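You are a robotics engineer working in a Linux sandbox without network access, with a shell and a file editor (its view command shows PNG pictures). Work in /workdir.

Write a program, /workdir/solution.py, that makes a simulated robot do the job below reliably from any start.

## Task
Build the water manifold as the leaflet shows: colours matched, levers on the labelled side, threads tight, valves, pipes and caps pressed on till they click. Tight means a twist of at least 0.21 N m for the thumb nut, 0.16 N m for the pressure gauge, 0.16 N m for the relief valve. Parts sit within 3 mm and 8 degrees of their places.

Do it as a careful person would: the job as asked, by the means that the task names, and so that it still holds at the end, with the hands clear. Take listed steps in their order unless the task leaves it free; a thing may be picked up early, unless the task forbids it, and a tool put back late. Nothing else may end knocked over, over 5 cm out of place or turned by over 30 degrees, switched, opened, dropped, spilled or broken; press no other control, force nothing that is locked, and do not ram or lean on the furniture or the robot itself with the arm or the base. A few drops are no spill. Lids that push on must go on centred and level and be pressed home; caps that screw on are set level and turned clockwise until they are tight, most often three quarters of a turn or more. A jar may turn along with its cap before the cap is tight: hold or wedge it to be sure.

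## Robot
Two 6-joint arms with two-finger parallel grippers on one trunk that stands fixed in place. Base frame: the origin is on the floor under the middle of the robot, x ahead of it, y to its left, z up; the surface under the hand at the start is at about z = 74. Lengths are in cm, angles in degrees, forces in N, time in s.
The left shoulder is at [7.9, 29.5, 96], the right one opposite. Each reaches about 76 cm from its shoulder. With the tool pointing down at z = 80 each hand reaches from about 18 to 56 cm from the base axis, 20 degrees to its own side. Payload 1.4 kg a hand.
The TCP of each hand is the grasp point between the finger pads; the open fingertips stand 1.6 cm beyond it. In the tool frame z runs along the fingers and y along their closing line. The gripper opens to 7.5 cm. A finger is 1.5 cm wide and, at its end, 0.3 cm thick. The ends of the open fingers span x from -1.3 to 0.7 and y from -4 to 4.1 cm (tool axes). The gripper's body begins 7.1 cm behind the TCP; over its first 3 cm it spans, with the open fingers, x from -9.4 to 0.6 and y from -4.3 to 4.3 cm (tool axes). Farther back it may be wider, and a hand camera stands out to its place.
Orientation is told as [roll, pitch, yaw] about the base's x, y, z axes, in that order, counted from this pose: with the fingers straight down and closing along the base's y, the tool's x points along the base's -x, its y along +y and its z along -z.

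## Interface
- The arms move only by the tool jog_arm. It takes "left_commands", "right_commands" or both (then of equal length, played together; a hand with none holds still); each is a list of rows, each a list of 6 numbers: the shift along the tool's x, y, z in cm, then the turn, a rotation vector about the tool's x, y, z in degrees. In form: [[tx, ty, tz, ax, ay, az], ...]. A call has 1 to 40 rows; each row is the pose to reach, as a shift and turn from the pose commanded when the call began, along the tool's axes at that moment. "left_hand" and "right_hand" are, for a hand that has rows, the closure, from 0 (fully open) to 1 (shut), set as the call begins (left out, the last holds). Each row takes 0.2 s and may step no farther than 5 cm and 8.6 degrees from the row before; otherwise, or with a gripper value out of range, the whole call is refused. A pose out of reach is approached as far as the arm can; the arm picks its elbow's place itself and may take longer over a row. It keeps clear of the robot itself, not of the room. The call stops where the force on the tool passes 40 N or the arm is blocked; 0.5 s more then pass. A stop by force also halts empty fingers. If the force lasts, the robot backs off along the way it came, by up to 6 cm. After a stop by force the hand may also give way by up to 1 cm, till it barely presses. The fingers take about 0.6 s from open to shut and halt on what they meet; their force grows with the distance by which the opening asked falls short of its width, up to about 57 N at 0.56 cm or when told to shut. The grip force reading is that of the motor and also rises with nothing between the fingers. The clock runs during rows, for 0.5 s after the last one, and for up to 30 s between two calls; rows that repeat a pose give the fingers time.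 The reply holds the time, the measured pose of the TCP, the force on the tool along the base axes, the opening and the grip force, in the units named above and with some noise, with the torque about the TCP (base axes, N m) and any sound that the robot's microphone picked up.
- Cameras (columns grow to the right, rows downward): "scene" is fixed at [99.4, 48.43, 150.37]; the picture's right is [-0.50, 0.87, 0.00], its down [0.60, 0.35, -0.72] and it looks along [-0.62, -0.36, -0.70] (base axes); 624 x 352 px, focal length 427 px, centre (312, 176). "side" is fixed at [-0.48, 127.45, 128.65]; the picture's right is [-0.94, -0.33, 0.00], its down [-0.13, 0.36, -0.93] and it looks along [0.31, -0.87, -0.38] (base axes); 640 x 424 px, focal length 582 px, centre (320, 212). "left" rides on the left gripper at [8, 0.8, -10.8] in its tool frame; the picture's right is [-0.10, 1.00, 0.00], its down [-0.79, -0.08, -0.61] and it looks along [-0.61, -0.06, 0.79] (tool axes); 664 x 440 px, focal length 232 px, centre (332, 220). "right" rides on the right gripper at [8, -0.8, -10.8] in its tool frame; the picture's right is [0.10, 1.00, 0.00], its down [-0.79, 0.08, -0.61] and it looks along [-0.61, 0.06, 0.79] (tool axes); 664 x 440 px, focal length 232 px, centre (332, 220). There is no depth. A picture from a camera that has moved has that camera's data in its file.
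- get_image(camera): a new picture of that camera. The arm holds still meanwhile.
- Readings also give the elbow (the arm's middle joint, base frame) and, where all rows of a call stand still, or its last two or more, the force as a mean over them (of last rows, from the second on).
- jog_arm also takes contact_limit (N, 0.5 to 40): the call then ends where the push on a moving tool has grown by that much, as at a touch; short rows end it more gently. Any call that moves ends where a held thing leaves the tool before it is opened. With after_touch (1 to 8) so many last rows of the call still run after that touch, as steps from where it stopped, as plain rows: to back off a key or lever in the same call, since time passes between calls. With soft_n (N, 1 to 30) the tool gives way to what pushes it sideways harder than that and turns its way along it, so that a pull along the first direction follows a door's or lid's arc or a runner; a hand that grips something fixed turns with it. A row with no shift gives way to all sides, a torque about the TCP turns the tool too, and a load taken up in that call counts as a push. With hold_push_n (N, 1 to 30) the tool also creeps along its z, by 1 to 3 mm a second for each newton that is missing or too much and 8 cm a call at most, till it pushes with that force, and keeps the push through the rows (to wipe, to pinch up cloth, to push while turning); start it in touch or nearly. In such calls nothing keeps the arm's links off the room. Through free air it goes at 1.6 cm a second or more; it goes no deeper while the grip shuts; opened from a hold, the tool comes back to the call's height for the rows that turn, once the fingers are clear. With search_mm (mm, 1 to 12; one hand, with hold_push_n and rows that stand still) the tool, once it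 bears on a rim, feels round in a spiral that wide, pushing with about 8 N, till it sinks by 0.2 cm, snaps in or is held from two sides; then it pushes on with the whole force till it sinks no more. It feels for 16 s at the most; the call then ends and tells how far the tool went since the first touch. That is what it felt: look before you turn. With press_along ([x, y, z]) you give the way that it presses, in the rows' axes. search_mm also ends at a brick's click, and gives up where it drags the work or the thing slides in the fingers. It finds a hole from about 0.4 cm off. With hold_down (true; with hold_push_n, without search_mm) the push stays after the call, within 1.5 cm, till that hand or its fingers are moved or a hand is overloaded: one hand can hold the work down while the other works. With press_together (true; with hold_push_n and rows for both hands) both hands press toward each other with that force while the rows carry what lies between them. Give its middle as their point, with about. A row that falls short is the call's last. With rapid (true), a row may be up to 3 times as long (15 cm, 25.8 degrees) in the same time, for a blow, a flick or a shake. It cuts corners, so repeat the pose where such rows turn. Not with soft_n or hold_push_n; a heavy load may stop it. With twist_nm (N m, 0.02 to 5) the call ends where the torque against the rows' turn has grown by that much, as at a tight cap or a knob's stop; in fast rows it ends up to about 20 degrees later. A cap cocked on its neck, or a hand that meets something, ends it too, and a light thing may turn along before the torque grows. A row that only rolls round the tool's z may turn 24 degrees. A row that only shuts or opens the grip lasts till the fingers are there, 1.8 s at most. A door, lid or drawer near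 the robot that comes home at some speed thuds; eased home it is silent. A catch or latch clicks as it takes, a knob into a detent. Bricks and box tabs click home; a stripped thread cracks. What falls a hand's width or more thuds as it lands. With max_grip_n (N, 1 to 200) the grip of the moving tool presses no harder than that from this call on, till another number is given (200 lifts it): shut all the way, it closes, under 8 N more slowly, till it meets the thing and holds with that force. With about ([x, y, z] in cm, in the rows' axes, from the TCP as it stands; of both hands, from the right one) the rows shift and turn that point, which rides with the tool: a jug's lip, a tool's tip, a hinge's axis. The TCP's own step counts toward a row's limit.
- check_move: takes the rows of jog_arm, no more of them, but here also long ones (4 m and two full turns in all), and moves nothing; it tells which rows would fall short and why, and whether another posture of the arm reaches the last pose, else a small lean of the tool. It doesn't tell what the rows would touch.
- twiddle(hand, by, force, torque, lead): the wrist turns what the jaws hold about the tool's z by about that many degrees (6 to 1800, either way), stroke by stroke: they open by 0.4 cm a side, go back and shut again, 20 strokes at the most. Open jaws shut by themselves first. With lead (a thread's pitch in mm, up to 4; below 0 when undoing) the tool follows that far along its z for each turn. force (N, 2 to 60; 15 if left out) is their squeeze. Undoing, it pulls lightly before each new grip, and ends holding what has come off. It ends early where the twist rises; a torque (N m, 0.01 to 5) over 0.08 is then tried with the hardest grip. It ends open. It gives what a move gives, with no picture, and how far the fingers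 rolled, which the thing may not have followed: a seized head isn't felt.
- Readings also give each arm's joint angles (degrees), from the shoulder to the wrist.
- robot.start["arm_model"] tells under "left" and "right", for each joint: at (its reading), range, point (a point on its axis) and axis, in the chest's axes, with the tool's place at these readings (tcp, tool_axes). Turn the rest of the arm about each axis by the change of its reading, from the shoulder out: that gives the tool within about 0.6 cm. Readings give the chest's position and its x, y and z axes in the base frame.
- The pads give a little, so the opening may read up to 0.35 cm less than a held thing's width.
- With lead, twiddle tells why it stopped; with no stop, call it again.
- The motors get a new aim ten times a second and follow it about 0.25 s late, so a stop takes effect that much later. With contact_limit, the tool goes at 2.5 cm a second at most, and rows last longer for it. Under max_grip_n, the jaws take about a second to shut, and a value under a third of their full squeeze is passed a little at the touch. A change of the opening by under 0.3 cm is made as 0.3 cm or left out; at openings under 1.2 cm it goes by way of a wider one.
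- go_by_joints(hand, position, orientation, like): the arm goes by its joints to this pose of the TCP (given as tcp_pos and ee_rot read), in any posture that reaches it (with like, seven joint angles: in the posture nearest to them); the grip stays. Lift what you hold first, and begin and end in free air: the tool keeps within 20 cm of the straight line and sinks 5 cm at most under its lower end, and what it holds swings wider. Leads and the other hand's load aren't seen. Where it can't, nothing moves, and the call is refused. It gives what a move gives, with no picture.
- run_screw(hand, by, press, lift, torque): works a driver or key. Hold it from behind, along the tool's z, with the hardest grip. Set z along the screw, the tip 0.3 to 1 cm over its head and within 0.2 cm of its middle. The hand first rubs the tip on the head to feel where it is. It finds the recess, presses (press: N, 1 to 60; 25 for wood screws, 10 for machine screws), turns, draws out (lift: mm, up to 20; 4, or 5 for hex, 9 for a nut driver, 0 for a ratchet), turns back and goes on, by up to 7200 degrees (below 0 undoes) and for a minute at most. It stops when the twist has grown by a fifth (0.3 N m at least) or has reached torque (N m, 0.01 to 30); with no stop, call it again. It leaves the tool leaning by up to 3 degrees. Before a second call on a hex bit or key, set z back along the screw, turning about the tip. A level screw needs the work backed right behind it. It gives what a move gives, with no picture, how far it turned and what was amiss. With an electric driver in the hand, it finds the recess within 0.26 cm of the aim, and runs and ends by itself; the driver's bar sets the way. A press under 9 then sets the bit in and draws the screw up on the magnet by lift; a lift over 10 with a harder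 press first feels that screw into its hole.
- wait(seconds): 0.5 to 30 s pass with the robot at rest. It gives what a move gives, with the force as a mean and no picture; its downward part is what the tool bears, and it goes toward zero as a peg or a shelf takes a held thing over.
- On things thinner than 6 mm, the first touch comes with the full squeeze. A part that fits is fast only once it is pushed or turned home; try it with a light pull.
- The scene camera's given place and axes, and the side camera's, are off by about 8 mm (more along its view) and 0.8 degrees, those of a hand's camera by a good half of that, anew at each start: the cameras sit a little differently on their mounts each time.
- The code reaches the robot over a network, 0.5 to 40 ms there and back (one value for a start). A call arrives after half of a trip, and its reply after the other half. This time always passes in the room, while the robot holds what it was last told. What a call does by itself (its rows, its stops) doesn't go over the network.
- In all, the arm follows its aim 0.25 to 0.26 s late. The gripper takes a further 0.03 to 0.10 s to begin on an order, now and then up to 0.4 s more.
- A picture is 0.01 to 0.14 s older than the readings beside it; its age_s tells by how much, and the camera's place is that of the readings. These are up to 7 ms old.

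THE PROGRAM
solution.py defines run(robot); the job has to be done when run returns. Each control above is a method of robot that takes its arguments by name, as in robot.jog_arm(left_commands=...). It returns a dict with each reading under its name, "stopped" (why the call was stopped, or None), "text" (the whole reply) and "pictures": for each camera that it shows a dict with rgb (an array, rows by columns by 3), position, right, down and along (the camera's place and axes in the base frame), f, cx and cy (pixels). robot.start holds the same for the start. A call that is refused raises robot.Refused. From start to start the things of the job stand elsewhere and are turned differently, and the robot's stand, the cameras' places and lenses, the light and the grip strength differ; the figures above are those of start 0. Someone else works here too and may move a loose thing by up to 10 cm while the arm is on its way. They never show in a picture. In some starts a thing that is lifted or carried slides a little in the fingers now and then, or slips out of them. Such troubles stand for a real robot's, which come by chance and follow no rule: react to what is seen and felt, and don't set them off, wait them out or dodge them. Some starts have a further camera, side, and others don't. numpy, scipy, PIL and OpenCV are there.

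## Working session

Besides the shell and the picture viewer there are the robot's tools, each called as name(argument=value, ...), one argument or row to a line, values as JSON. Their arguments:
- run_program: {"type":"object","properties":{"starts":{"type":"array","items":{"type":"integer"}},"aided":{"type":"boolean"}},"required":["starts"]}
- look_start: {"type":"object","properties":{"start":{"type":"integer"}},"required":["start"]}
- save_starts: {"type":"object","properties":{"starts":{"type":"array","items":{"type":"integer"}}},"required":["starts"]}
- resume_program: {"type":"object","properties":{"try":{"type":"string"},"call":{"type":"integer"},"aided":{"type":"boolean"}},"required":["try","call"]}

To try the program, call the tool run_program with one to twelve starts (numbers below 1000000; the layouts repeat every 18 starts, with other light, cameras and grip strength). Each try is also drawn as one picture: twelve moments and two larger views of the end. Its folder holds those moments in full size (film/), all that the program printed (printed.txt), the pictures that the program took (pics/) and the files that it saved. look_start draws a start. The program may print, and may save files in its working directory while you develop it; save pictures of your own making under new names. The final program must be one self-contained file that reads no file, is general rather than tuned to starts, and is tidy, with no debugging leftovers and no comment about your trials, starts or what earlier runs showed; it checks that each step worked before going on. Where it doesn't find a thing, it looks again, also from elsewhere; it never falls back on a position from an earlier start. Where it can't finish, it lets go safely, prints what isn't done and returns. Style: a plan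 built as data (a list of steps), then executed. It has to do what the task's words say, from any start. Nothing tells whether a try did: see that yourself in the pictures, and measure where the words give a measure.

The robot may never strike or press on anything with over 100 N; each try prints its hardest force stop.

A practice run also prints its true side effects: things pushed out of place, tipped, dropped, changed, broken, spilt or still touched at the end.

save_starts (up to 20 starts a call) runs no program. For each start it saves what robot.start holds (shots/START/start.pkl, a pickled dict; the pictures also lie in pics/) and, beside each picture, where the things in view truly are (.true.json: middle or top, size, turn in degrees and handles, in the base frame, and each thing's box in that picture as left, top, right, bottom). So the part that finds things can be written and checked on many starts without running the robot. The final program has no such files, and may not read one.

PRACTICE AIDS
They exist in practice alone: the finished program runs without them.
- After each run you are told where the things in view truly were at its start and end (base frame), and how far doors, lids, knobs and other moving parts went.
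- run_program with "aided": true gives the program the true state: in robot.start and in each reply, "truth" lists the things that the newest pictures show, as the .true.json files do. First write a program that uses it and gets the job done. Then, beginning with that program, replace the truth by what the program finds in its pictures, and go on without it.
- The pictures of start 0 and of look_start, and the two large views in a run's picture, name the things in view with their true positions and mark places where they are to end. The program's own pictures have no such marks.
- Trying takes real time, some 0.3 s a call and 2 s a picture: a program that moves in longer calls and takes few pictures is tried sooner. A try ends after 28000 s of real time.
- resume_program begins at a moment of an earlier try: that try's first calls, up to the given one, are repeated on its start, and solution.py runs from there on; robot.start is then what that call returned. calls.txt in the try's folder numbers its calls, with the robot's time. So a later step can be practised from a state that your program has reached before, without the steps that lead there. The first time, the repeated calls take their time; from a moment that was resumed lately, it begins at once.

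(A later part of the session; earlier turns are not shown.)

```bash
cd /workdir && cat src/90_job.py lab.py ed.py build.sh zs.py
```

```text
# ---------------------------------------------------------------- the job

@dataclass(eq=False)
class Fitting:
    """One part of the leaflet: what goes on what, how far along it and how high over its foot, and how it holds.

    Where the kind is given by colour, the label at the port decides.
    """
    name: str
    kind: object
    base: str
    along: float
    height: float
    joint: Loose
    port: int = None


ENDS = [("inlet", 1), ("far", -1)]
SLEEVE_ON_STUD, BAR_ON_STUDS = Loose(rise=4.7, entry=0.6), Loose(rise=2.5, entry=0.6)
NUT_THREAD = Threaded(rise=2.08, entry=0.6, pitch=0.125, turns=6, twist=0.21)
STUB_THREAD = Threaded(rise=1.2, entry=0.3, pitch=0.2, turns=3, twist=0.16)
VALVE_FIT, PIPE_FIT, CAP_FIT = Snapped(rise=1.5, entry=0.35), Snapped(rise=1.55, entry=0.5), Snapped(rise=1.35, entry=0.35)

# The leaflet's steps in their order. The fittings within one step may be done in any order.
PLAN = [
    [Fitting(f"spacer at the {end} end", SPACER, "plate", k * STUD_SPAN, PLATE_TOP, SLEEVE_ON_STUD) for end, k in ENDS],
    [Fitting("bar", BAR, "plate", 0, PLATE_TOP + SPACER.height, BAR_ON_STUDS)],
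    [Fitting(f"thumb nut at the {end} end", NUT, "plate", k * STUD_SPAN, PLATE_TOP + SPACER.height + TAB, NUT_THREAD)
     for end, k in ENDS],
    [Fitting("pressure gauge", GAUGE, "bar", STUB_SPAN, BAR_TOP, STUB_THREAD)],
    [Fitting("relief valve", RELIEF, "bar", -STUB_SPAN, BAR_TOP, STUB_THREAD)],
    [Fitting(f"valve {k + 1}", VALVES, "bar", along, BAR_TOP, VALVE_FIT, k) for k, along in enumerate(PORTS)],
    [Fitting(f"pipe {k + 1}", PIPES, f"valve {k + 1}", 0, 3.45, PIPE_FIT, k) for k in range(len(PORTS))],
    [Fitting(f"cap {k + 1}", CAP, f"pipe {k + 1}", 0, 5.55, CAP_FIT) for k in range(len(PORTS))],
]
TRIES = 6


class Job:
    """Carries the plan out, and keeps track of what is where."""

    def __init__(self, robot):
        self.scene = Scene()
        self.arms = [Arm(robot, side, self.scene) for side in ("left", "right")]
        self.random = np.random.default_rng(0)
        self.labels, self.tumbled, self.lost_at = None, False, None
        self.parts, self.done, self.shunned = {}, set(), {}

    def use(self, arm):
        """Makes room for one arm."""
        for other in self.arms:
            if other is not arm:
                park(other)
        return arm

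    def nearer_arm(self, point):
        return min(self.arms, key=lambda arm: size(apply(arm.calibration.foot, arm.chain.points[0]) - point))

    def prepare(self):
        """Calibrates both arms and finds the parts."""
        for arm in self.arms:
            calibrate(self.use(arm), self.scene)
        place_trunk(self.arms, self.scene)
        for _ in range(2):
            if self.scene.missing():
                self.survey(table_places(self.scene))

    def survey(self, places):
        """Looks over some places of the table: drops the parts that have gone from there and finds the missing ones."""
        scene, shots = self.scene, []
        scene.surveyed = False
        for arm in self.arms:
            own = places[arm.sign * (places[:, 1] - scene.plate[1, 3]) > -3]
            if len(own) > 0.15 * len(places):
                own = scan(self.use(arm), scene, own, self.random)
                if arm.sign not in scene.trays and (tray := search_tray(own, scene, arm.sign)) is not None:
                    scene.trays[arm.sign] = tray
                shots += own
        for part in scene.parts:
            views = [] if part.mounted else best_shots(shots, part.centre, 2)
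            if views and size(views[0].origin - part.centre) < 36:
                if all(track([view], scene, part, 1.0) is False for view in views):
                    log('  stale', part.kind.name, part.centre)
                    scene.forget(part)
        if shots and scene.missing():
            scene.parts += find_parts(shots, scene, scene.missing(), places, self.tumbled)
        scene.surveyed = True
        log_survey(self, shots)

    def loose_part(self, kind, goal):
        """The loose part of a kind that is nearest to its goal. Looks for one if none is known."""
        scene, places = self.scene, table_places(self.scene)
        for radius in (13, np.inf, np.inf, None):
            parts = [part for part in scene.parts if part.kind is kind and not part.mounted]
            if self.lost_at is None and parts:
                return min(parts, key=lambda part: size(part.centre - goal[:3, 3]) + 100 * (part.frame[2, 2] < -0.5))
            if radius is None:
                raise Trouble(f"no {kind.name} is to be seen")
            if self.lost_at is not None:
                places, self.lost_at = places[np.linalg.norm((places - self.lost_at)[:, :2], axis=1) < radius], None
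            self.survey(places)
            self.tumbled |= kind in scene.missing()
            places = table_places(scene)

    def kind_for(self, fitting):
        if fitting.port is None:
            return fitting.kind
        if self.labels is None:
            bar = self.parts["bar"]
            self.labels = read_labels(self.use(self.nearer_arm(bar.centre)), bar)
        return fitting.kind[self.labels[fitting.port]]

    def place_for(self, fitting):
        """Where a fitting's part is to sit, upright, in the plate's axes."""
        base = np.eye(4) if fitting.base == "plate" else inverse(self.scene.plate) @ self.parts[fitting.base].frame
        mouth = apply(base, (0, fitting.along, fitting.height + fitting.joint.rise))
        return pose(mouth - Z * fitting.joint.rise, about(Z, heading(base)))

    def fit(self, fitting):
        """Fetches a fitting's part, puts it on its mate, makes it fast and checks it."""
        scene, joint, place = self.scene, fitting.joint, self.place_for(fitting)
        part = self.parts.get(fitting.name) or self.loose_part(self.kind_for(fitting), scene.plate @ place)
        shunned = self.shunned.setdefault(fitting.name, [])
        for _ in range(6):
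            carry = plan_carry(self.arms, scene, part, scene.plate @ place, joint.rise + 1.5, joint.spins, shunned)
            log_carry(fitting, part, carry)
            shunned.append(carry)
            arm = self.use(carry.arm)
            part.frame = pose(part.frame[:3, 3], carry.end[:3, :3]) if part.mounted else carry.start
            try:
                take_hold(arm, part, carry.grasp)
            except Gone:
                self.lose(part, part.centre)
                raise
            if part.mounted:
                break
            lift(arm)
            if carry.final:
                break
            set_down(arm, carry.end)
            shunned.pop()
        else:
            raise Trouble(f"the {part.kind.name} does not get nearer to its place")
        place = inverse(scene.plate) @ carry.end
        if part.mounted:
            descent = Descent(arm, pose([*arm.load[:2, 3], carry.end[2, 3]], carry.end[:3, :3]), joint.rise)
        else:
            descent = self.enter(arm, place, joint)
            part.mounted, self.parts[fitting.name] = True, part
        fast = joint.fasten(arm, descent)
        let_go(arm)
        miss = inspect(arm, part, place)
        if miss is None:
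            self.lose(part, part.centre)
            raise Trouble(f"the {part.kind.name} is not on its place")
        if not fast or size(miss[3:]) > 0.3 or size(miss[:2]) > 7 * DEG:
            raise Trouble(f"the {part.kind.name} is not home yet")
        self.done.add(fitting.name)

    def enter(self, arm, place, joint):
        """Brings the held part to its mate and feels it in."""
        for _ in range(3):
            descent = Descent(arm, present(arm, place, joint.rise), joint.rise)
            descent.approach()
            if descent.feel_in(joint.entry):
                return descent
            arm.check(arm.shift(3 * Z, 1.0))
        raise Trouble(f"the {arm.held.kind.name} does not find its way in")

    def lose(self, part, near):
        """Notes that a part has to be looked for."""
        self.scene.forget(part)
        self.parts = {name: other for name, other in self.parts.items() if other is not part}
        self.lost_at = near

    def recover(self):
        """Brings the hands back to being empty and clear, whatever has gone wrong."""
        for arm in self.arms:
            if arm.held and arm.held.mounted:
                let_go(arm)
            elif arm.emptied:
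                self.lose(arm.held, arm.tool[:3, 3])
                arm.held, self.tumbled = None, True
            elif arm.held:
                arm.shift(3 * Z, 1.0)
                set_down(arm, plan_stop(self.arms, self.scene, arm))
            if arm.gap_at(arm.joints, self.scene.obstacles(), OPEN) < CLEAR or arm.width < 1:
                arm.play([arm.told] * 2, min(arm.width + 1, OPEN))
                arm.shift(5 * Z, 1.0)

    def do(self, step):
        """Does the fittings of one step; one that fails is tried again after the others."""
        for fitting in step * TRIES:
            if fitting.name not in self.done:
                try:
                    log_step(self, fitting)
                    self.fit(fitting)
                except Trouble as trouble:
                    print(f"{fitting.name}: {trouble}")
                    log_trouble(fitting, trouble)
                    self.tidy_up()
        if any(fitting.name not in self.done for fitting in step):
            raise Trouble("a step failed again and again")

    def tidy_up(self):
        for _ in range(3):
            try:
                return self.recover()
            except Trouble as trouble:
                print(f"while clearing the hands: {trouble}")
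                log_trouble(None, trouble)

    def finish(self):
        self.tidy_up()
        for arm in self.arms:
            try:
                park(arm)
            except Trouble as trouble:
                print(trouble)


def run(robot):
    job = Job(robot)
    try:
        job.prepare()
        for step in PLAN:
            job.do(step)
    except Trouble as trouble:
        print(f"Giving up: {trouble}")
    job.finish()
    left = [fitting.name for step in PLAN for fitting in step if fitting.name not in job.done]
    print(f"Not done: {', '.join(left)}" if left else "The manifold is built.")
"""dev harness: logging, checkpoints, fake robot for offline planning"""
import sys,os,pickle,time,traceback
sys.path.insert(0,'/workdir')
import sol,rec
from sol import *
np.set_printoptions(precision=2,suppress=True,linewidth=190)
BYNAME={k.name:k for k in STOCK}
_LOG=[None]; ROBOT=[None]
def log(*a):
    if _LOG[0] is None: _LOG[0]=open('dbg.txt','a')
    print(f'[{ROBOT[0].n if ROBOT[0] else 0}]',*a,file=_LOG[0],flush=True)
class P(pickle.Pickler):
    def persistent_id(s,o):
        if isinstance(o,Kind): return ('kind',o.name)
        if isinstance(o,(rec.Rec,Replay)): return ('robot',)
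class U(pickle.Unpickler):
    def persistent_load(s,p): return BYNAME[p[1]] if p[0]=='kind' else ROBOT[0]
def save(obj,name): P(open(name,'wb')).dump(obj)
def load(name): return U(open(name,'rb')).load()
def checkpoint(state,tag=''):
    save((ROBOT[0].n,state),f'ck_{ROBOT[0].n}.pkl'); log('checkpoint',tag)
def begin(robot):
    """wraps the robot; gives the saved state when resumed"""
    ROBOT[0]=rec.Rec(robot)
    if robot.start['time']>0:
        n,state=load(open('/workdir/resume.txt').read().strip()); ROBOT[0].n=n
        return ROBOT[0],state
    return ROBOT[0],None
class Fake:
    """a robot that stands still, for offline planning"""
    def __init__(s,start=0): s.start=pickle.load(open(f'/workdir/shots/{start}/start.pkl','rb'))
    def wait(s,**k): return s.start
    def get_image(s,camera): return s.start
def tw(a,b):
    d=twist_between(a,b); return np.r_[d[:3]/DEG,d[3:]]
def debug(shot,bodies,p,tag='',half=4.5):
    import show,cv2
    if ROBOT[0] is None: return
    im=np.hstack([show.zoom(shot,[],p,half,300),show.zoom(shot,bodies,p,half,300)])
    cv2.putText(im,tag,(50,14),0,.5,(0,255,255),1); cv2.imwrite(f'z_{ROBOT[0].n:04d}.png',im[:,:,::-1])
LAST={}; FORCE={}; PLATE0=[None]
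def heard(r): return ' '.join(l for l in r['text'].split('\n') if l.startswith('heard'))
def log_force(arm,F,r):
    FORCE[arm.side]=F; LAST[0]=r
    if ROBOT[0] and (r.get('stopped') and 'twist' not in r['stopped'] or heard(r) and 'snap' not in heard(r)): log('   !!',arm.side,r.get('stopped'),heard(r),F)
def force(arm): return 'F'+str(FORCE[arm.side].round(0))
def truth(arm,kind=None):
    """true places of things of the held kind that are near the tool, from the plate's middle"""
    kind=kind or (arm.held and arm.held.kind); T=LAST[0].get('truth') or []
    for t in T:
        if 'plate' in t['name']: PLATE0[0]=np.array([*t['centre'][:2],74])
    if not kind or PLATE0[0] is None: return ''
    c=[t for t in T if t['name']==kind.name and size(np.array(t['centre'])-arm.told[:3,3])<12]
    if not c: return ''
    t=min(c,key=lambda t:size(np.array(t['centre'])-arm.told[:3,3]))
    return 'T(%.1f %.1f %.1f t%d y%d)'%(*(np.array(t['centre'])-PLATE0[0])[:2],t['foot_top_z'][0]-74,t['tilt'],t['yaw'])
def log_plan(costs,hops,n):
    if hops>1: log('  plan failed: start',np.isfinite(costs[0]).sum((1,2)),'goal',np.isfinite(costs[1]).sum((1,2)),'stops',len(costs)-2,'checked',n)
def lean(T): return round(np.degrees(np.arccos(-T[2,2].clip(-1,1)))*np.sign(T[2,0]))
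def carry_text(c): return f"{c.arm.side[0]} w{c.grasp.width} {lean(c.start@c.grasp.frame)}>{lean(c.end@c.grasp.frame)}"+('' if c.final else f" stop{c.end[:2,3].round()}{'u' if c.end[2,2]>.9 else ''}")
def log_carry(fitting,part,c): log(' carry',part.kind.name,part.centre,round(part.frame[2,2],2),carry_text(c))
T0=time.time()
def log_step(job,fitting):
    if ROBOT[0]: checkpoint(job,f'== {fitting.name} real {time.time()-T0:.0f} cpu {time.process_time():.0f} sim {LAST[0]["time"] if LAST else 0}')
def log_trouble(fitting,t): log('TROUBLE',fitting and fitting.name,t)
def log_survey(job,shots):
    log('survey',len(shots),'missing',[k.name for k in job.scene.missing()],'trays',{k:tw(job.scene.plate,v)[2:5] for k,v in job.scene.trays.items()})
for _n in 'log tw debug heard log_force force truth log_plan log_carry log_step log_trouble log_survey'.split(): setattr(sol,_n,globals()[_n])
def replay_shot(run,n,arm):
    """the Shot that arm.look() gave at call n of a recorded run"""
    import dev
    for m,cam,p,last in dev.shots(run):
        if m==n:
            p=dict(p); p['rgb']=dev.rgb(p)
            class R:
                def wait(s,**k): return last
                def get_image(s,camera): return {'pictures':{camera:p}}
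            arm.robot=R(); arm.joints=None; sh=arm.look(); return sh,p.get('truth')
def main(robot,steps=None,only=None):
    """like sol.run, but resumable"""
    robot,job=begin(robot)
    try:
        try:
            if job is None: job=Job(robot); job.prepare(); checkpoint(job,f'prepared real {time.time()-T0:.0f} cpu {time.process_time():.0f}')
            for step in PLAN[:steps]: job.do([f for f in step if only is None or f.name in only])
        except Trouble as t: log('GIVING UP',t)
        job.finish(); checkpoint(job,f'end real {time.time()-T0:.0f} cpu {time.process_time():.0f} done {len(job.done)}')
    except Exception: log('CRASH',traceback.format_exc())
class Replay:
    """feeds a recorded run's replies back, from call n on"""
    class Refused(Exception): pass
    def __init__(s,run,n=0):
        import dev
        s.L={x[0]:x for x in rec.load(run)}; s.n=n; s.pics={(m,c):p for m,c,p,l in dev.shots(run)}
        s.start=s.L[0][3]
    def __getattr__(s,name):
        if name.startswith('__'): raise AttributeError(name)
        def call(**kw):
            import dev
            s.n+=1; n,nm,k,r=s.L[s.n]; assert nm==name,(n,nm,name)
            if name=='get_image': r=dict(r); c=kw['camera']; p=dict(s.pics[n,c]); p['rgb']=dev.rgb(p); r['pictures']={c:p}
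            return r
        return call
def offline(run,ck=None):
    """a Job (or None) wired to a replay of a run; logs go to stdout"""
    run=run if '/' in run else __import__('glob').glob('/workdir/runs/'+run)[0]
    ROBOT[0]=Replay(run,ck or 0); _LOG[0]=sys.stdout; os.makedirs('/workdir/tmp/off',exist_ok=True); run=os.path.abspath(run)
    job=load(f'{run}/ck_{ck}.pkl')[1] if ck else None
    os.chdir('/workdir/tmp/off'); os.system('rm -f z_*.png'); return job
def sub(f,a,b,n=1):
    import glob
    f=glob.glob('/workdir/src/'+f+'*')[0]; s=open(f).read(); assert a in s,(f,a); open(f,'w').write(s.replace(a,b,n))
def between(f,a,b,new):
    import glob
    f=glob.glob('/workdir/src/'+f+'*')[0]; s=open(f).read(); i=s.index(a); j=s.index(b,i+1) if b else len(s); open(f,'w').write(s[:i]+new+s[j:])
#!/bin/bash
cd /workdir; cat src/*.py > sol.py; python3 -m py_compile sol.py
"""./py zs.py run [first [count]] : tile the debug zooms"""
import sys,glob,dev,cv2
fs=sorted(glob.glob(glob.glob('/workdir/runs/'+sys.argv[1]+'*')[0]+'/z_*.png'))
a=int(sys.argv[2]) if len(sys.argv)>2 else 0; n=int(sys.argv[3]) if len(sys.argv)>3 else 6
fs=[f for f in fs if int(f[-8:-4])>=a][:n]; ims=[]
for f in fs:
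    im=cv2.imread(f)[:,:,::-1].copy(); cv2.putText(im,f[-8:-4],(3,14),0,.5,(0,255,255),1); ims.append(im)
dev.grid(ims,2)
```

```bash
cd /workdir && cat src/30_vision.py src/35_detect.py; head -c 900 src/27_colours.py
```

```text
# ---------------------------------------------------------------- pictures

class Palette:
    """Tells colours apart in one camera's pictures, with the wooden table as the reference."""

    LEVELS = 56
    STEPS = np.round(np.sqrt(np.arange(256) / 255) * (LEVELS - 1)).astype(np.int32)

    def __init__(self, wood):
        self.wood = unit(wood)
        values = 255 * np.linspace(0, 1, self.LEVELS) ** 2
        logs = np.log(np.c_[tuple(combinations(values, values, values))] + 6) - np.log(wood + 6)
        logs[:, 1:] -= logs[:, :1]
        density = np.zeros((COLOURS, len(logs)))
        for colour, weight, *numbers in SHADES:
            root = np.zeros((3, 3))
            root[np.tril_indices(3)] = numbers[3:]
            apart = (logs - numbers[:3]) @ np.linalg.inv(root).T
            density[colour] += weight / root.diagonal().prod() * (1 + dot(apart, apart) / 12) ** -7.5
        density[WOOD] *= 4
        second, first = np.sort(density, axis=0)[-2:]
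        rival = np.where(density == first, second, first)
        self.table = np.round(255 * density / (density + 0.3 * rival + 0.02)).astype(np.uint8)
        self.table[SHINY] = 128

    def index(self, rgb):
        steps = self.STEPS[cv2.GaussianBlur(rgb, (0, 0), 0.6)]
        return (steps[..., 0] * self.LEVELS + steps[..., 1]) * self.LEVELS + steps[..., 2]


class Shot:
    """A hand camera's picture with the pose from which it was taken."""

    def __init__(self, picture, camera, palette, hand=(), told=None):
        self.rgb = np.ascontiguousarray(picture["rgb"], np.uint8)
        self.focal, self.centre = picture["f"], np.array([picture["cx"], picture["cy"]])
        self.extent = np.array(self.rgb.shape[1::-1])
        self.camera, self.palette, self.hand, self.told = camera, palette, list(hand), told
        self.shades = palette.index(self.rgb) if palette else None
        self.open = cv2.erode(1 - self.cover(self.fingers()), np.ones((5, 5)), borderValue=0)

    def odds(self, colour):
        """For each pixel, from 0 to 1, how well it goes with a colour."""
        return self.palette.table[colour][self.shades] / np.float32(255)

    def odds_at(self, colours, pixels):
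        columns, rows = self.cells(pixels)
        return self.palette.table[colours, self.shades[rows, columns]] / np.float32(255)

    def cells(self, pixels):
        return (np.clip(pixels[..., k], 0, self.extent[k] - 1).astype(np.int32) for k in (0, 1))

    def shows(self, points, mask=None):
        """Which points lie in the picture, clear of the hand."""
        columns, rows = self.cells(self.project(points))
        ahead = (points - self.origin) @ self.camera[:3, 2] > 2
        return ahead & ((self.open if mask is None else mask)[rows, columns] > 0)

    def cover(self, bodies):
        """The picture's pixels that some (solids, pose) pairs would fill."""
        mask = np.zeros(self.rgb.shape[:2], np.uint8)
        for solids, frame in bodies:
            for solid in solids:
                corners = apply(frame, solid.corners)
                if ((corners - self.origin) @ self.camera[:3, 2]).max() > 1:
                    hull = cv2.convexHull(np.round(4 * self.project(corners) - 2).astype(np.int32))
                    cv2.fillConvexPoly(mask, hull, 1, shift=2)
        return mask

    @property
    def origin(self):
        return self.camera[:3, 3]

    def fingers(self):
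        return [(solids, self.camera @ frame) for solids, frame in self.hand]

    def project(self, points):
        local = (np.asarray(points) - self.origin) @ self.camera[:3, :3]
        return self.centre + self.focal * local[..., :2] / np.maximum(local[..., 2:], 0.5)

    def rays(self, pixels):
        flat = (np.asarray(pixels, float) - self.centre) / self.focal
        return unit(np.concatenate([flat, np.ones(flat.shape[:-1] + (1,))], -1) @ self.camera[:3, :3].T)

    def at_height(self, pixels, height):
        rays = self.rays(pixels)
        return self.origin + rays * (height - self.origin[2]) / np.minimum(rays[..., 2:], -1e-3)

    def inside(self, pixels, border=2):
        return ((pixels > border) & (pixels < self.extent - border)).all(-1)

    @staticmethod
    def sample(image, pixels):
        """The image's values at a two-dimensional array of pixels."""
        grid = (pixels - 0.5).astype(np.float32)
        return cv2.remap(image.astype(np.float32, copy=False), grid, None, cv2.INTER_LINEAR, borderMode=cv2.BORDER_REPLICATE)


def wood_colour(shots):
    """The usual colour of the table before the robot."""
    points = np.c_[tuple(combinations(np.arange(24, 52, 0.5), np.arange(-45, 45, 0.5), [TABLE]))]
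    rgb = np.vstack([shot.sample(shot.rgb, shot.project(points[shot.shows(points)])[None])[0] for shot in shots])
    return np.median(rgb[rgb[:, 0] >= min(1.3, np.median(rgb[:, 0] / (rgb[:, 2] + 1))) * rgb[:, 2]], 0)


def outline(shot, solids, frame, others, spacing):
    """Points on a thing's visible colour edges: place on the thing, pixel, normal, colours inside and outside."""
    points, normals = [], []
    for solid in solids:
        corners = apply(frame, solid.corners)
        hull = cv2.convexHull(shot.project(corners).astype(np.float32), returnPoints=False)[:, 0]
        ring = corners[np.r_[hull, hull[0]]]
        steps = np.diff(shot.project(ring), axis=0)
        run = np.r_[0, np.cumsum(np.linalg.norm(steps, axis=1))]
        along = np.arange(spacing / 2, min(run[-1], 3000), spacing)
        side = np.searchsorted(run, along) - 1
        share = (along - run[side]) / (run[side + 1] - run[side])
        points.append(ring[side] + share[:, None] * (ring[side + 1] - ring[side]))
        normals.append(unit(steps[side] @ [[0, -1], [1, 0]]))
    points, normals = np.vstack(points), np.vstack(normals)
    pixels = shot.project(points)
    keep = shot.inside(pixels, 4) & ((points - shot.origin) @ shot.camera[:3, 2] > 2)
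    points, pixels, normals = points[keep], pixels[keep], normals[keep]
    count = len(points)
    rays = shot.rays(np.vstack([pixels - 0.4 * normals, pixels + 0.8 * normals, pixels + 3 * normals,
                                pixels - 3 * normals]))
    own_depth, own = cast([(solids, frame)], shot.origin, rays[:2 * count])
    other_depth, other = cast(others, shot.origin, rays)
    distance = np.linalg.norm(points - shot.origin, axis=1)
    outer = np.where(own_depth[count:] < other_depth[count:2 * count], own[count:], other[count:2 * count])
    keep = (own_depth[:count] < distance + 0.3) & (own_depth[count:] > distance - 0.3) & (outer != own[:count])
    keep &= own[:count] != SHINY
    keep &= (other_depth.reshape(4, -1) > distance).all(0) & (own_depth[:count] > distance - 1.5)
    return apply(inverse(frame), points[keep]), pixels[keep], normals[keep], own[:count][keep], outer[keep]


def find_edges(shot, pixels, normals, inner, outer, reach):
    """How far along each normal the picture turns from the inner colour to the outer; NaN where it does not."""
    offsets = np.arange(-reach - 3, reach + 3.01, 0.5)
    lines = pixels[:, None] + offsets[None, :, None] * normals[:, None]
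    rows = np.arange(len(pixels))
    rgb = ndimage.gaussian_filter1d(shot.sample(shot.rgb, lines), 1.2, axis=1)
    chance = ndimage.uniform_filter1d(shot.odds_at(inner[:, None], lines), 4, axis=1)
    fits = np.roll(chance, 4, 1) * (1 - np.roll(chance, -3, 1))
    step = np.roll(rgb, -4, 1) - np.roll(rgb, 4, 1)
    step[inner == GREY] = shot.palette.wood * shot.palette.wood.sum() - 1  # blind to the plate's dark, warm sides
    slope = np.maximum((np.gradient(rgb, axis=1) * unit(step)).sum(-1), 0)
    peaks = (slope >= np.roll(slope, 1, 1)) & (slope > np.roll(slope, -1, 1)) & (abs(offsets) <= reach)
    score = peaks * fits * np.minimum(slope / (0.03 * rgb.max(-1) + 2), 1.5) * shot.inside(lines, 3)
    best = (score * (1 - 0.4 * (offsets / reach) ** 2)).argmax(1).clip(1, len(offsets) - 2)
    before, peak, after = slope[rows, best - 1], slope[rows, best], slope[rows, best + 1]
    found = offsets[best] + 0.25 * (before - after) / np.minimum(before - 2 * peak + after, -1e-6)
    return np.where(score[rows, best] > 0.12, found, np.nan)


@dataclass
class Fit:
    frame: np.ndarray
    information: np.ndarray
    hits: int
    total: int

    @property
    def share(self):
        return self.hits / max(self.total, 1)


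def refine(shots, solids, frame, spread, others=(), reaches=(6, 4, 2.5, 1.5), spacing=2.0):
    """Fits a thing's pose to its edges. The spread is the covariance of the twist from the given pose."""
    prior, stiffness = frame, np.linalg.inv(spread + 1e-10 * np.eye(6))
    information, hits, total = np.zeros((6, 6)), 0, 0
    for reach in reaches:
        marks, total = [], 0
        for shot in shots:
            points, pixels, normals, inner, outer = outline(shot, solids, frame, [*others, *shot.fingers()], spacing)
            total += len(points)
            if len(points):
                offsets = find_edges(shot, pixels, normals, inner, outer, reach)
                good = np.isfinite(offsets)
                marks.append((shot, points[good], (pixels + offsets[:, None] * normals)[good], normals[good]))
        if sum(len(mark[1]) for mark in marks) < 8:
            return Fit(frame, np.zeros((6, 6)), 0, total)
        for scale in max(reach / 4, 0.4) * np.array([3, 1.5, 1, 1]):
            misses, slopes = map(np.concatenate, zip(*(edge_misses(frame, *mark) for mark in marks)))
            weights = 1 / (1 + (misses / scale) ** 2) ** 2 / scale ** 2 * min(spacing / 6, 1)
            information = slopes.T @ (slopes * weights[:, None])
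            pull = slopes.T @ (weights * misses) + stiffness @ twist_between(frame, prior)
            frame = nudged(frame, np.linalg.solve(information + stiffness, pull))
        hits = int((abs(misses) < 0.8).sum())
    return Fit(frame, information, hits, total)


def edge_misses(frame, shot, points, pixels, normals):
    """How far the found edges lie from the model's, in pixels, and how a twist of the thing changes that."""
    world = apply(frame, points)
    local = (world - shot.origin) @ shot.camera[:3, :3]
    flat = local[:, :2] / local[:, 2:]
    push = shot.focal / local[:, 2:] * np.c_[normals, -(normals * flat).sum(1)] @ shot.camera[:3, :3].T
    misses = ((pixels - shot.centre - shot.focal * flat) * normals).sum(1)
    return misses, np.c_[np.cross(world - frame[:3, 3], push), push]


def carried(covariance, start, end):
    """A twist's covariance about one point, told about another."""
    change = np.eye(6)
    change[3:, :3] = np.cross(np.eye(3), end - start).T
    return change @ covariance @ change.T


def spreads(tilt, spin, across, up):
    return np.diag([tilt * DEG, tilt * DEG, spin * DEG, across, across, up]) ** 2


# ---------------------------------------------------------------- finding parts

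def lattice(step, count):
    """Level shifts on a square grid, the shortest first."""
    shifts = np.c_[tuple(combinations(*[step * np.arange(-count, count + 1)] * 2, [0]))]
    return shifts[np.argsort(dot(shifts, shifts))]


def likeness(shot, kind, frame, mask, shifts=np.zeros((1, 3))):
    """How much a picture looks like a part at a pose, for each of some shifts of it.

    Gives the agreement (1 at best), the share of the part that is in view, and its area in square cm.
    """
    centre = apply(frame, kind.middle) + shifts.mean(0)
    points, colours, count, area = kind.face(unit(centre - shot.origin) @ frame[:3, :3])
    local = ((apply(frame, points) - shot.origin) @ shot.camera[:3, :3]).astype(np.float32)
    local = local + (shifts @ shot.camera[:3, :3]).astype(np.float32)[:, None]
    columns, rows = shot.cells(shot.centre + shot.focal * local[..., :2] / np.maximum(local[..., 2:], 0.5))
    shown = mask[rows, columns]
    odds = shot.palette.table[colours, shot.shades[rows, columns]] * shown / np.float32(255)
    seen, spill = shown[:, :count].mean(1), odds[:, count:].sum(1) / (shown[:, count:].sum(1) + 1)
    return 2 * odds[:, :count].mean(1) - seen * (1 + spill * (0.6 + spill)), seen, area


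def best_shots(shots, point, count=3):
    """The few pictures that show a place best."""
    near = point + np.array([[0, 0, 0], [2, 0, 0], [-2, 0, 0], [0, 2, 0], [0, -2, 0], [0, 0, 2]])
    seen = [shot for shot in shots if shot.shows(near).sum() >= 4]
    return sorted(seen, key=lambda shot: size(point - shot.origin) ** 2 / max(shot.origin[2] - point[2], 1)
                  + 5 * (~shot.shows(near)).sum())[:count]


def postures(kind, tumbled):
    """The ways in which a part may rest, each with its middle over the origin. Squat parts stand unless tumbled."""
    count = 90 if kind is BAR else 16
    for rest in kind.rests if tumbled or kind.height > 4.5 else kind.rests[:1]:
        level = abs(rest[2, 2]) > 0.99
        for yaw in np.arange(1 if level and not kind.keyed else count) * 2 * math.pi / count:
            yield pose(rotation=about(Z, yaw)) @ rest


def polish(shot, kind, frame, mask):
    """Slides and turns a part on its floor till the picture fits best."""
    level = abs(frame[2, 2]) > 0.99 and not kind.keyed
    for step in (0.25, 0.12):
        shifts = lattice(step, 2)
        turns = [0] if level else step / kind.reach * np.array([0, -1, 1, -2, 2])
        frames = [swing(about(Z, yaw), apply(frame, kind.middle)) @ frame for yaw in turns]
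        scores = np.array([likeness(shot, kind, each, mask, shifts)[0] for each in frames])
        best, shift = np.unravel_index(scores.argmax(), scores.shape)
        frame = shifted(frames[best], shifts[shift])
    return frame


class Sighting:
    """A part as it may be seen in some pictures. Each picture's pose is a little off, so each has its own frame."""

    def __init__(self, kind, frame, shot, shots, masks):
        self.kind, self.frames = kind, {shot: polish(shot, kind, frame, masks[shot])}
        frame, shifts = self.frames[shot], lattice(0.25, 4)
        for other in best_shots(shots, apply(frame, kind.middle)):
            if other is not shot:
                scores = likeness(other, kind, frame, masks[other], shifts)[0] - 0.15 * dot(shifts, shifts)
                self.frames[other] = shifted(frame, shifts[scores.argmax()])
        self.part, self.edges = Part(kind, frame), None
        self.weigh(masks)

    def weigh(self, masks):
        agreement, seen, area = np.array([np.hstack(likeness(shot, self.kind, frame, masks[shot]))
                                          for shot, frame in self.frames.items()]).T
        self.share = agreement.sum() / max(seen.sum(), 0.8, 0.5 * len(seen))
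        self.worth = max(self.share, 0) * area.mean() * (1 if self.edges is None else 0.2 + 0.8 * self.edges)
        self.worth *= 1 if self.part.frame[2, 2] > 0.9 else 0.9 if self.kind.height > 4.5 else 0.7

    def trace(self, masks, others):
        """Fits the part to its edges in each picture and notes how many of them are where they should be."""
        fits = {shot: refine([shot], self.kind.solids, frame, rest_spread(self.kind, frame, up=0.2), others, (3, 1.5))
                for shot, frame in self.frames.items()}
        self.edges = sum(fit.hits for fit in fits.values()) / (1 + sum(fit.total for fit in fits.values()))
        self.frames = {shot: fit.frame for shot, fit in fits.items()}
        self.part.frame = self.frames[best_shots(self.frames, self.part.centre)[0] if len(fits) > 1 else next(iter(fits))]
        self.weigh(masks)


def proposals(shots, kind, places, masks, tumbled):
    """Likely sightings of a part with its middle over some of these places."""
    found, frames = [], list(postures(kind, tumbled))
    tiles = np.unique(np.floor(places[:, :2] / 6), axis=0, return_inverse=True)[1].ravel()
    for tile in np.unique(tiles):
        shifts = places[tiles == tile]
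        for shot in best_shots(shots, shifts.mean(0) + Z, 2):
            scores = np.array([likeness(shot, kind, frame, masks[shot], shifts)[0] for frame in frames])
            for _ in range(4):
                best, shift = np.unravel_index(scores.argmax(), scores.shape)
                if scores[best, shift] < 0.1:
                    break
                found.append(Sighting(kind, shifted(frames[best], shifts[shift]), shot, shots, masks))
                alike = np.array([frame[:3, 2] @ frames[best][:3, 2] > 0.5 and (frame[:3, 0] @ frames[best][:3, 0] > 0.3
                                                                               or not kind.keyed) for frame in frames])
                scores[np.ix_(alike, np.linalg.norm(shifts - shifts[shift], axis=1) < 1.8)] = -1
    return found


def hints(shots, masks, colour, places):
    """Which places of a level grid have this colour somewhere above them."""
    best = 0
    for height in (1.0, 2.2, 3.6):
        points = places + Z * height
        shown = np.array([shot.shows(points, masks[shot]) & (np.linalg.norm(points - shot.origin, axis=-1) < 45)
                          for shot in shots])
        odds = np.array([shot.odds_at(colour, shot.project(points)) for shot in shots])
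        best = np.maximum(best, (odds * shown).sum(0) / np.maximum(shown.sum(0), 1))
    return best > 0.35


def overlap(first, second):
    """Whether two parts' solids run deep into each other."""
    if size(first.centre - second.centre) > first.kind.reach + second.kind.reach:
        return False
    for a, b in ((first, second), (second, first)):
        points = apply(inverse(b.frame) @ a.frame, np.vstack([a.kind.skin, a.kind.middle]))
        if min(solid.distance(points).min() for solid in b.kind.solids) < -0.55:
            return True
    return False


def find_parts(shots, scene, wanted, area, tumbled):
    """Looks for parts that are not yet known, in the area that some places span. Wanted counts them by kind."""
    cell, known = 0.45, scene.parts
    places = np.stack(np.meshgrid(*(np.arange(area[:, k].min() - 1, area[:, k].max() + 1, cell) for k in (0, 1)), [0],
                                  indexing="ij"), -1)[:, :, 0]
    places[..., 2] = scene.floor(places)
    others = [part.body for part in known] + scene.leaflet + [(TRUNK, shifted(scene.trunk, 0.8 * X))]
    masks = {shot: shot.open * (1 - shot.cover(others)) for shot in shots}
    colours = {kind: {solid.colour for solid in kind.solids} - {SHINY} for kind in wanted}
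    apart = {colour: cell * ndimage.distance_transform_edt(~hints(shots, masks, colour, places))
             for colour in set().union(*colours.values())}
    candidates = []
    for kind in wanted:
        distances = np.sort([apart[colour] for colour in colours[kind]], axis=0)
        near = (distances[0] < 0.5) & (distances[:2].max(0) < kind.reach - 0.3)
        if kind is BAR:
            near = (apart[BRIGHT] < 0.4) & (apart[COPPER] < 5)
        candidates += proposals(shots, kind, places[near], masks, tumbled)
    found = []
    while candidates := [each for each in candidates if each.share > 0.25]:
        best = max(candidates, key=lambda each: each.worth)
        part = best.part
        if sum(each.kind is part.kind for each in found) >= wanted[part.kind] or any(
                overlap(part, other) for other in [*known, *found]):
            candidates.remove(best)
            continue
        if best.edges is None:
            best.trace(masks, [each.body for each in [*known, *found]])
            continue
        candidates.remove(best)
        log('  found', part.kind.name, part.centre, part.frame[2, 2].round(2), round(best.share, 2), round(best.edges, 2))
        for shot in shots:
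            masks[shot] = masks[shot] * (1 - shot.cover([(part.kind.solids, best.frames.get(shot, part.frame))]))
        for each in candidates:
            if size(each.part.centre - part.centre) < each.kind.reach + part.kind.reach + 4:
                each.weigh(masks)
        found.append(part)
    return found


def in_front(shot, scene, part):
    """The parts that may hide some of a part in a picture."""
    return [other.body for other in scene.parts
            if size(other.centre - shot.origin) < size(part.centre - shot.origin) - 1]


def track(shots, scene, part, slack=1.2):
    """Corrects a resting part's pose by close pictures. Gives whether it is there, or None if it is out of view."""
    kind, others = part.kind, scene.bodies(part)
    mask, shifts = shots[-1].open * (1 - shots[-1].cover(in_front(shots[-1], scene, part))), lattice(slack / 5, 5)
    agreement, seen, _ = likeness(shots[-1], kind, part.frame, mask, shifts)
    if seen[0] < 0.5:
        return None
    frame = shifted(part.frame, shifts[(agreement - 0.1 * dot(shifts, shifts)).argmax()])
    frame = polish(shots[-1], kind, frame, mask)
    fit = refine(shots, kind.solids, frame, rest_spread(kind, frame, up=0.3), others, (5, 3, 2, 1.5))
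    agreement, seen, _ = likeness(shots[-1], kind, fit.frame, mask)
    log('  track', kind.name, (agreement[0] / max(seen[0], 0.5)).round(2), round(fit.share, 2), tw(part.frame, fit.frame)) if size(part.centre - shots[-1].origin) < 19 and slack != 1.0 else 0
    if agreement[0] < 0.2 * seen[0] or fit.share < 0.35:
        return False
    part.frame = fit.frame
    return True


def second_thought(shot, scene, part):
    """Gives a part another colour or turns it end for end if a close picture fits that better. Tells if it did."""
    kind, frame = part.kind, part.frame
    lying = abs(frame[2, 2]) < 0.5 and not kind.keyed
    flipped = swing(about(Z, math.pi), part.centre) @ frame if lying else frame @ swing(about(X, math.pi), kind.middle)
    family = next((list(kinds.values()) for kinds in (VALVES, PIPES) if kind in kinds.values()), [kind])
    frames = [frame, flipped] if abs(frame[2, 2]) < 0.5 else [frame]
    mask = shot.open * (1 - shot.cover(in_front(shot, scene, part)))
    rivals = [(other, polish(shot, other, each, mask)) for other in family for each in frames]
    scores = np.array([likeness(shot, *rival, mask)[0][0] for rival in rivals])
    log('  rivals', scores) if len(scores) > 1 else 0
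    if scores.max() < scores[family.index(kind) * len(frames)] + 0.08:
        return False
    part.kind, part.frame = rivals[scores.argmax()]
    return True


def rest_spread(kind, frame, across=0.4, up=0.12):
    """How far a resting part may be from a rough pose."""
    upright = abs(frame[2, 2]) > 0.99
    spin = 2 if kind is BAR else 12
    spread = spreads(0.3, 0.01 if upright and not kind.keyed else spin, across, up)
    return carried(spread, apply(frame, kind.middle), frame[:3, 3])


# Each colour is a mixture of Gaussians over log red, log green/red and log blue/red, all relative to the table's
# wood. A row holds the colour, a weight, the mean and the lower triangle of the covariance's square root.
SHADES = [
    (WOOD, 0.01, -0.47, -0.04, -0.09, 0.213, 0.005, 0.030, 0.000, 0.037, 0.054),
    (WOOD, 0.06, -0.41, -0.04, -0.09, 0.202, 0.008, 0.029, 0.009, 0.037, 0.054),
    (WOOD, 0.93, 0.07, 0.00, 0.01, 0.163, 0.009, 0.025, 0.021, 0.020, 0.045),
    (BRASS, 0.01, -1.04, -0.27, -0.56, 0.268, 0.005, 0.064, -0.148, 0.072, 0.146),
    (BRASS, 0.34, -0.27, -0.22, -0.84, 0.145, 0.006, 0.041, -0.002, 0.073, 0.094),
    (BRASS, 0.03, -0.52, -0.15, -0.51, 0.266, 0.067, 0.071, 0.157, 0.133, 0.111),
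    (BRASS, 0.54, 0.02, -0.06, -0.46, 0.226, 0.033, 0.036, 0.076, 0.062, 0.073),
    (BRASS, 0.09, 0.38, 0.14, 0.12, 0.121, 0.014, 0.064, 0.018, 0.168, 0.120),
    (BLACK, 0.02, -1
```

View /workdir/tmp/a.png

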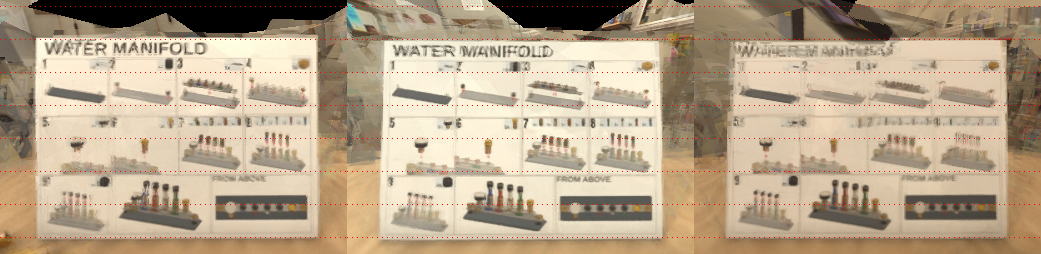

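```bash
cd /workdir && cat tmp/p2.py tmp/p3.py; cat rec.py; cat dev.py
```

```text
from lab import *
import glob,lab
def sim(run,verbose=False):
    cks=sorted(int(f.split('_')[-1][:-4]) for f in glob.glob(run+'/ck_*.pkl'))
    lab.ROBOT[0]=None; lab._LOG[0]=sys.stdout; job=load(f'{run}/ck_{cks[0]}.pkl')[1]; sc=job.scene; job.labels=list(LABELLED); G=inverse(sc.trunk)
    print(run[-11:],apply(G,sc.plate[:3,3])[:2],[k.name for k in sc.missing()]); T=time.process_time(); hops=0
    for step in PLAN:
        for f in step*2:
            if f.name in job.done: continue
            k=job.kind_for(f); place=job.place_for(f); goal=sc.plate@place
            ps=[p for p in sc.parts if p.kind is k and not p.mounted]
            if not ps: p=Part(k,goal); sc.parts.append(p); out=None
            else:
                p=min(ps,key=lambda p:size(p.centre-goal[:3,3])); out=[]; t=time.process_time(); up=('up' if p.frame[2,2]>.9 else 'ly')+str(apply(G,p.centre)[:2].round())
                try:
                    for hop in range(5):
                        c=plan_carry(job.arms,sc,p,goal,f.joint.rise+1.5,f.joint.spins,[]); out.append(carry_text(c)); p.frame=c.end; hops+=1
                        if c.final: break
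                    else: out.append('LOOP')
                except Trouble as e: out.append('FAIL')
                if verbose or len(out)>1 or 'FAIL' in out or abs(lean(c.end@c.grasp.frame))>35: print('  ',f.name,up,' | '.join(out),round(time.process_time()-t))
                if 'FAIL' in out and not job.shunned.get(f.name): job.shunned[f.name]=1; continue
            p.frame,p.mounted=goal,True; job.parts[f.name]=p; job.done.add(f.name)
    print('   hops',hops,'cpu',round(time.process_time()-T))
if __name__=='__main__':
    for a in sys.argv[1:]:
        for r in sorted(glob.glob('/workdir/runs/'+a)): sim(r)
from lab import *
import lab,glob,show,dev,collections
def why(run,n,kind):
    job=load(f'{run}/ck_{n}.pkl')[1]; sc=job.scene; p=[p for p in sc.parts if p.kind is kind][0]
    print(run[-7:],kind.name,'rel',apply(inverse(sc.plate),p.centre),'axis',(inverse(sc.plate)@p.frame)[:3,2])
    things={'trunk':[(TRUNK,sc.trunk)],'leaflet':sc.leaflet,**{f'tray{k}':[(TRAY,f)] for k,f in sc.trays.items()},**{f'pegs{k}':[(PEGS[k],f)] for k,f in sc.trays.items()},**{q.kind.name:[q.body] for q in sc.parts if q is not p}}
    things={k:Obstacles(v) for k,v in things.items()}; C=collections.Counter()
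    for arm in job.arms:
        for g in grasps_of(kind):
            tools=stances(kind,p.frame)@g.frame; c=reach_costs(arm,tools,[0,5])
            for t in tools[np.isfinite(c)]:
                r={k:round(room(arm,t,min(g.span+.8,OPEN),o,5.),2) for k,o in things.items()}
                C[(arm.side,g.width,tuple(k for k,v in r.items() if v<.08) if max(r.values())>0 else 'all')]+=1
    print('  ',dict(C)); return job,p
ims=[]
for run,n,k in [('025_start38',180,VALVES['white']),('025_start40',120,VALVES['blue']),('025_start40',120,VALVES['white']),('025_start41',120,VALVES['white']),('025_start41',120,PIPES['green'])]:
    job,p=why('runs/'+run,n,k); sc=job.scene; S=[]
    for m,c,pic,l in dev.shots('runs/'+run):
        if m>62: arm=[a for a in job.arms if a.side==c][0]; S.append((size(np.array(pic['position'])-p.centre-12*Z),m,arm))
    d,m,arm=min(S,key=lambda s:s[0]); sh,t=replay_shot('runs/'+run,m,arm)
    ims.append(show.zoom(sh,sc.bodies()+[(TRAY+PEGS[k],f) for k,f in sc.trays.items()],p.centre,8,380))
dev.grid(ims,3)
"""Recording wrapper used while developing."""
import pickle, numpy as np
class Rec:
    def __init__(s, robot):
        s.r=robot; s.Refused=robot.Refused; s.start=robot.start; s.f=open('log.pkl','wb'); s.n=0
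        s.dump('start',{},robot.start)
    def dump(s,name,kw,r):
        r=dict(r)
        r['pictures']={c:{k:v for k,v in p.items() if k!='rgb'} for c,p in r.get('pictures',{}).items()}
        pickle.dump((s.n,name,kw,r),s.f); s.f.flush()
    def __getattr__(s,name):
        fn=getattr(s.r,name)
        def call(**kw):
            s.n+=1
            try: r=fn(**kw)
            except s.Refused as e:
                pickle.dump((s.n,name,kw,{'refused':str(e),'pictures':{}}),s.f); raise
            s.dump(name,kw,r); return r
        return call
def load(d):
    out=[]
    with open(d+'/log.pkl','rb') as f:
        while True:
            try: out.append(pickle.load(f))
            except EOFError: return out
import numpy as np, json, cv2, pickle
def loadpic(path):
    d=json.load(open(path.replace('.png','.json'))); d={k:(np.array(v) if isinstance(v,list) else v) for k,v in d.items()}
    d['rgb']=cv2.imread(path)[:,:,::-1].copy(); return d
def ray(c,u,v):
    d=c['along']+c['right']*(u-c['cx'])/c['f']+c['down']*(v-c['cy'])/c['f']; return d/np.linalg.norm(d)
def hit(c,u,v,z):
    d=ray(c,u,v); return c['position']+d*(z-c['position'][2])/d[2]
def tri(obs):
    A=np.zeros((3,3));b=np.zeros(3)
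    for c,u,v in obs:
        d=ray(c,u,v);M=np.eye(3)-np.outer(d,d);A+=M;b+=M@c['position']
    return np.linalg.solve(A,b)
def proj(c,P):
    P=np.atleast_2d(P)-c['position']; z=P@c['along']
    return np.stack([c['cx']+c['f']*(P@c['right'])/z, c['cy']+c['f']*(P@c['down'])/z],-1)
def grid(ims,n,path='/workdir/tmp/a.png'):
    ims=list(ims); h=max(i.shape[0] for i in ims); w=max(i.shape[1] for i in ims)
    ims=[np.pad(i,((0,h-i.shape[0]),(0,w-i.shape[1]),(0,0))) for i in ims]
    while len(ims)%n: ims.append(ims[0]*0)
    cv2.imwrite(path,np.vstack([np.hstack(ims[i:i+n]) for i in range(0,len(ims),n)])[:,:,::-1])
def shots(run):
    """(call no, camera, picture, last readings) of every picture in a recorded run"""
    import rec
    out=[];last=None
    import glob,os
    files={}
    for f in sorted(glob.glob(run+'/pics/*.png'),key=lambda f:int(os.path.basename(f).split('_')[0])):
        files.setdefault(os.path.basename(f)[:-4].split('_')[1],[]).append(f)
    for cam in files:
        k=sum(cam in r['pictures'] for n,name,kw,r in rec.load(run)); files[cam]=files[cam][-k:] if k else []
    for n,name,kw,r in rec.load(run):
        if 'left_tcp_pos' in r: last=r
        for cam,p in r['pictures'].items():
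            p=dict(p); p['path']=files[cam].pop(0); p['truth']=r.get('truth'); out.append((n,cam,p,last))
    return out
def rgb(p): return cv2.imread(p['path'])[:,:,::-1].copy()
def crop(cam,rgb_,p,half=3.6,out=380,f=232.4):
    """view of point p re-rendered by a virtual camera that looks straight at it, z up; half = half width in cm"""
    o=cam[:3,3]; d=np.array(p)-o; dist=np.linalg.norm(d); z=d/dist; x=np.cross(z,[0,0,1]); x/=np.linalg.norm(x); y=np.cross(z,x)
    V=np.eye(4); V[:3,:3]=np.c_[x,y,z]; V[:3,3]=o; F=out/2/half*dist
    u,v=np.meshgrid(np.arange(out)+.5-out/2,np.arange(out)+.5-out/2); r=np.dstack([u/F,v/F,np.ones_like(u)])@(cam[:3,:3].T@V[:3,:3]).T
    im=cv2.remap(rgb_,(332-.5+f*r[...,0]/r[...,2]).astype('f4'),(220-.5+f*r[...,1]/r[...,2]).astype('f4'),cv2.INTER_CUBIC)
    def pj(P):
        Q=(np.atleast_2d(P)-o)@V[:3,:3]; return out/2-.5+F*Q[:,:2]/Q[:,2:]
    return np.ascontiguousarray(im),pj
def scatter(x,y,c=None,title='',w=300,h=260,ylim=None):
    im=np.full((h,w,3),255,np.uint8); x=np.asarray(x);y=np.asarray(y); x0,x1=x.min(),x.max(); y0,y1=ylim or (y.min(),y.max())
    fx=lambda v:int(5+(w-10)*(v-x0)/(x1-x0+1e-9)); fy=lambda v:int(h-5-(h-25)*(v-y0)/(y1-y0+1e-9))
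    cv2.line(im,(fx(0),0),(fx(0),h),(200,200,200)); cv2.line(im,(0,fy(0)),(w,fy(0)),(200,200,200))
    for k in range(len(x)): cv2.circle(im,(fx(x[k]),fy(y[k])),1,(0,0,200) if c is None or c[k] else (220,0,0),-1)
    cv2.putText(im,f'{title} x {x0:.2f}..{x1:.2f} y {y0:.2f}..{y1:.2f}',(3,12),0,.38,(0,0,0),1); return im
```

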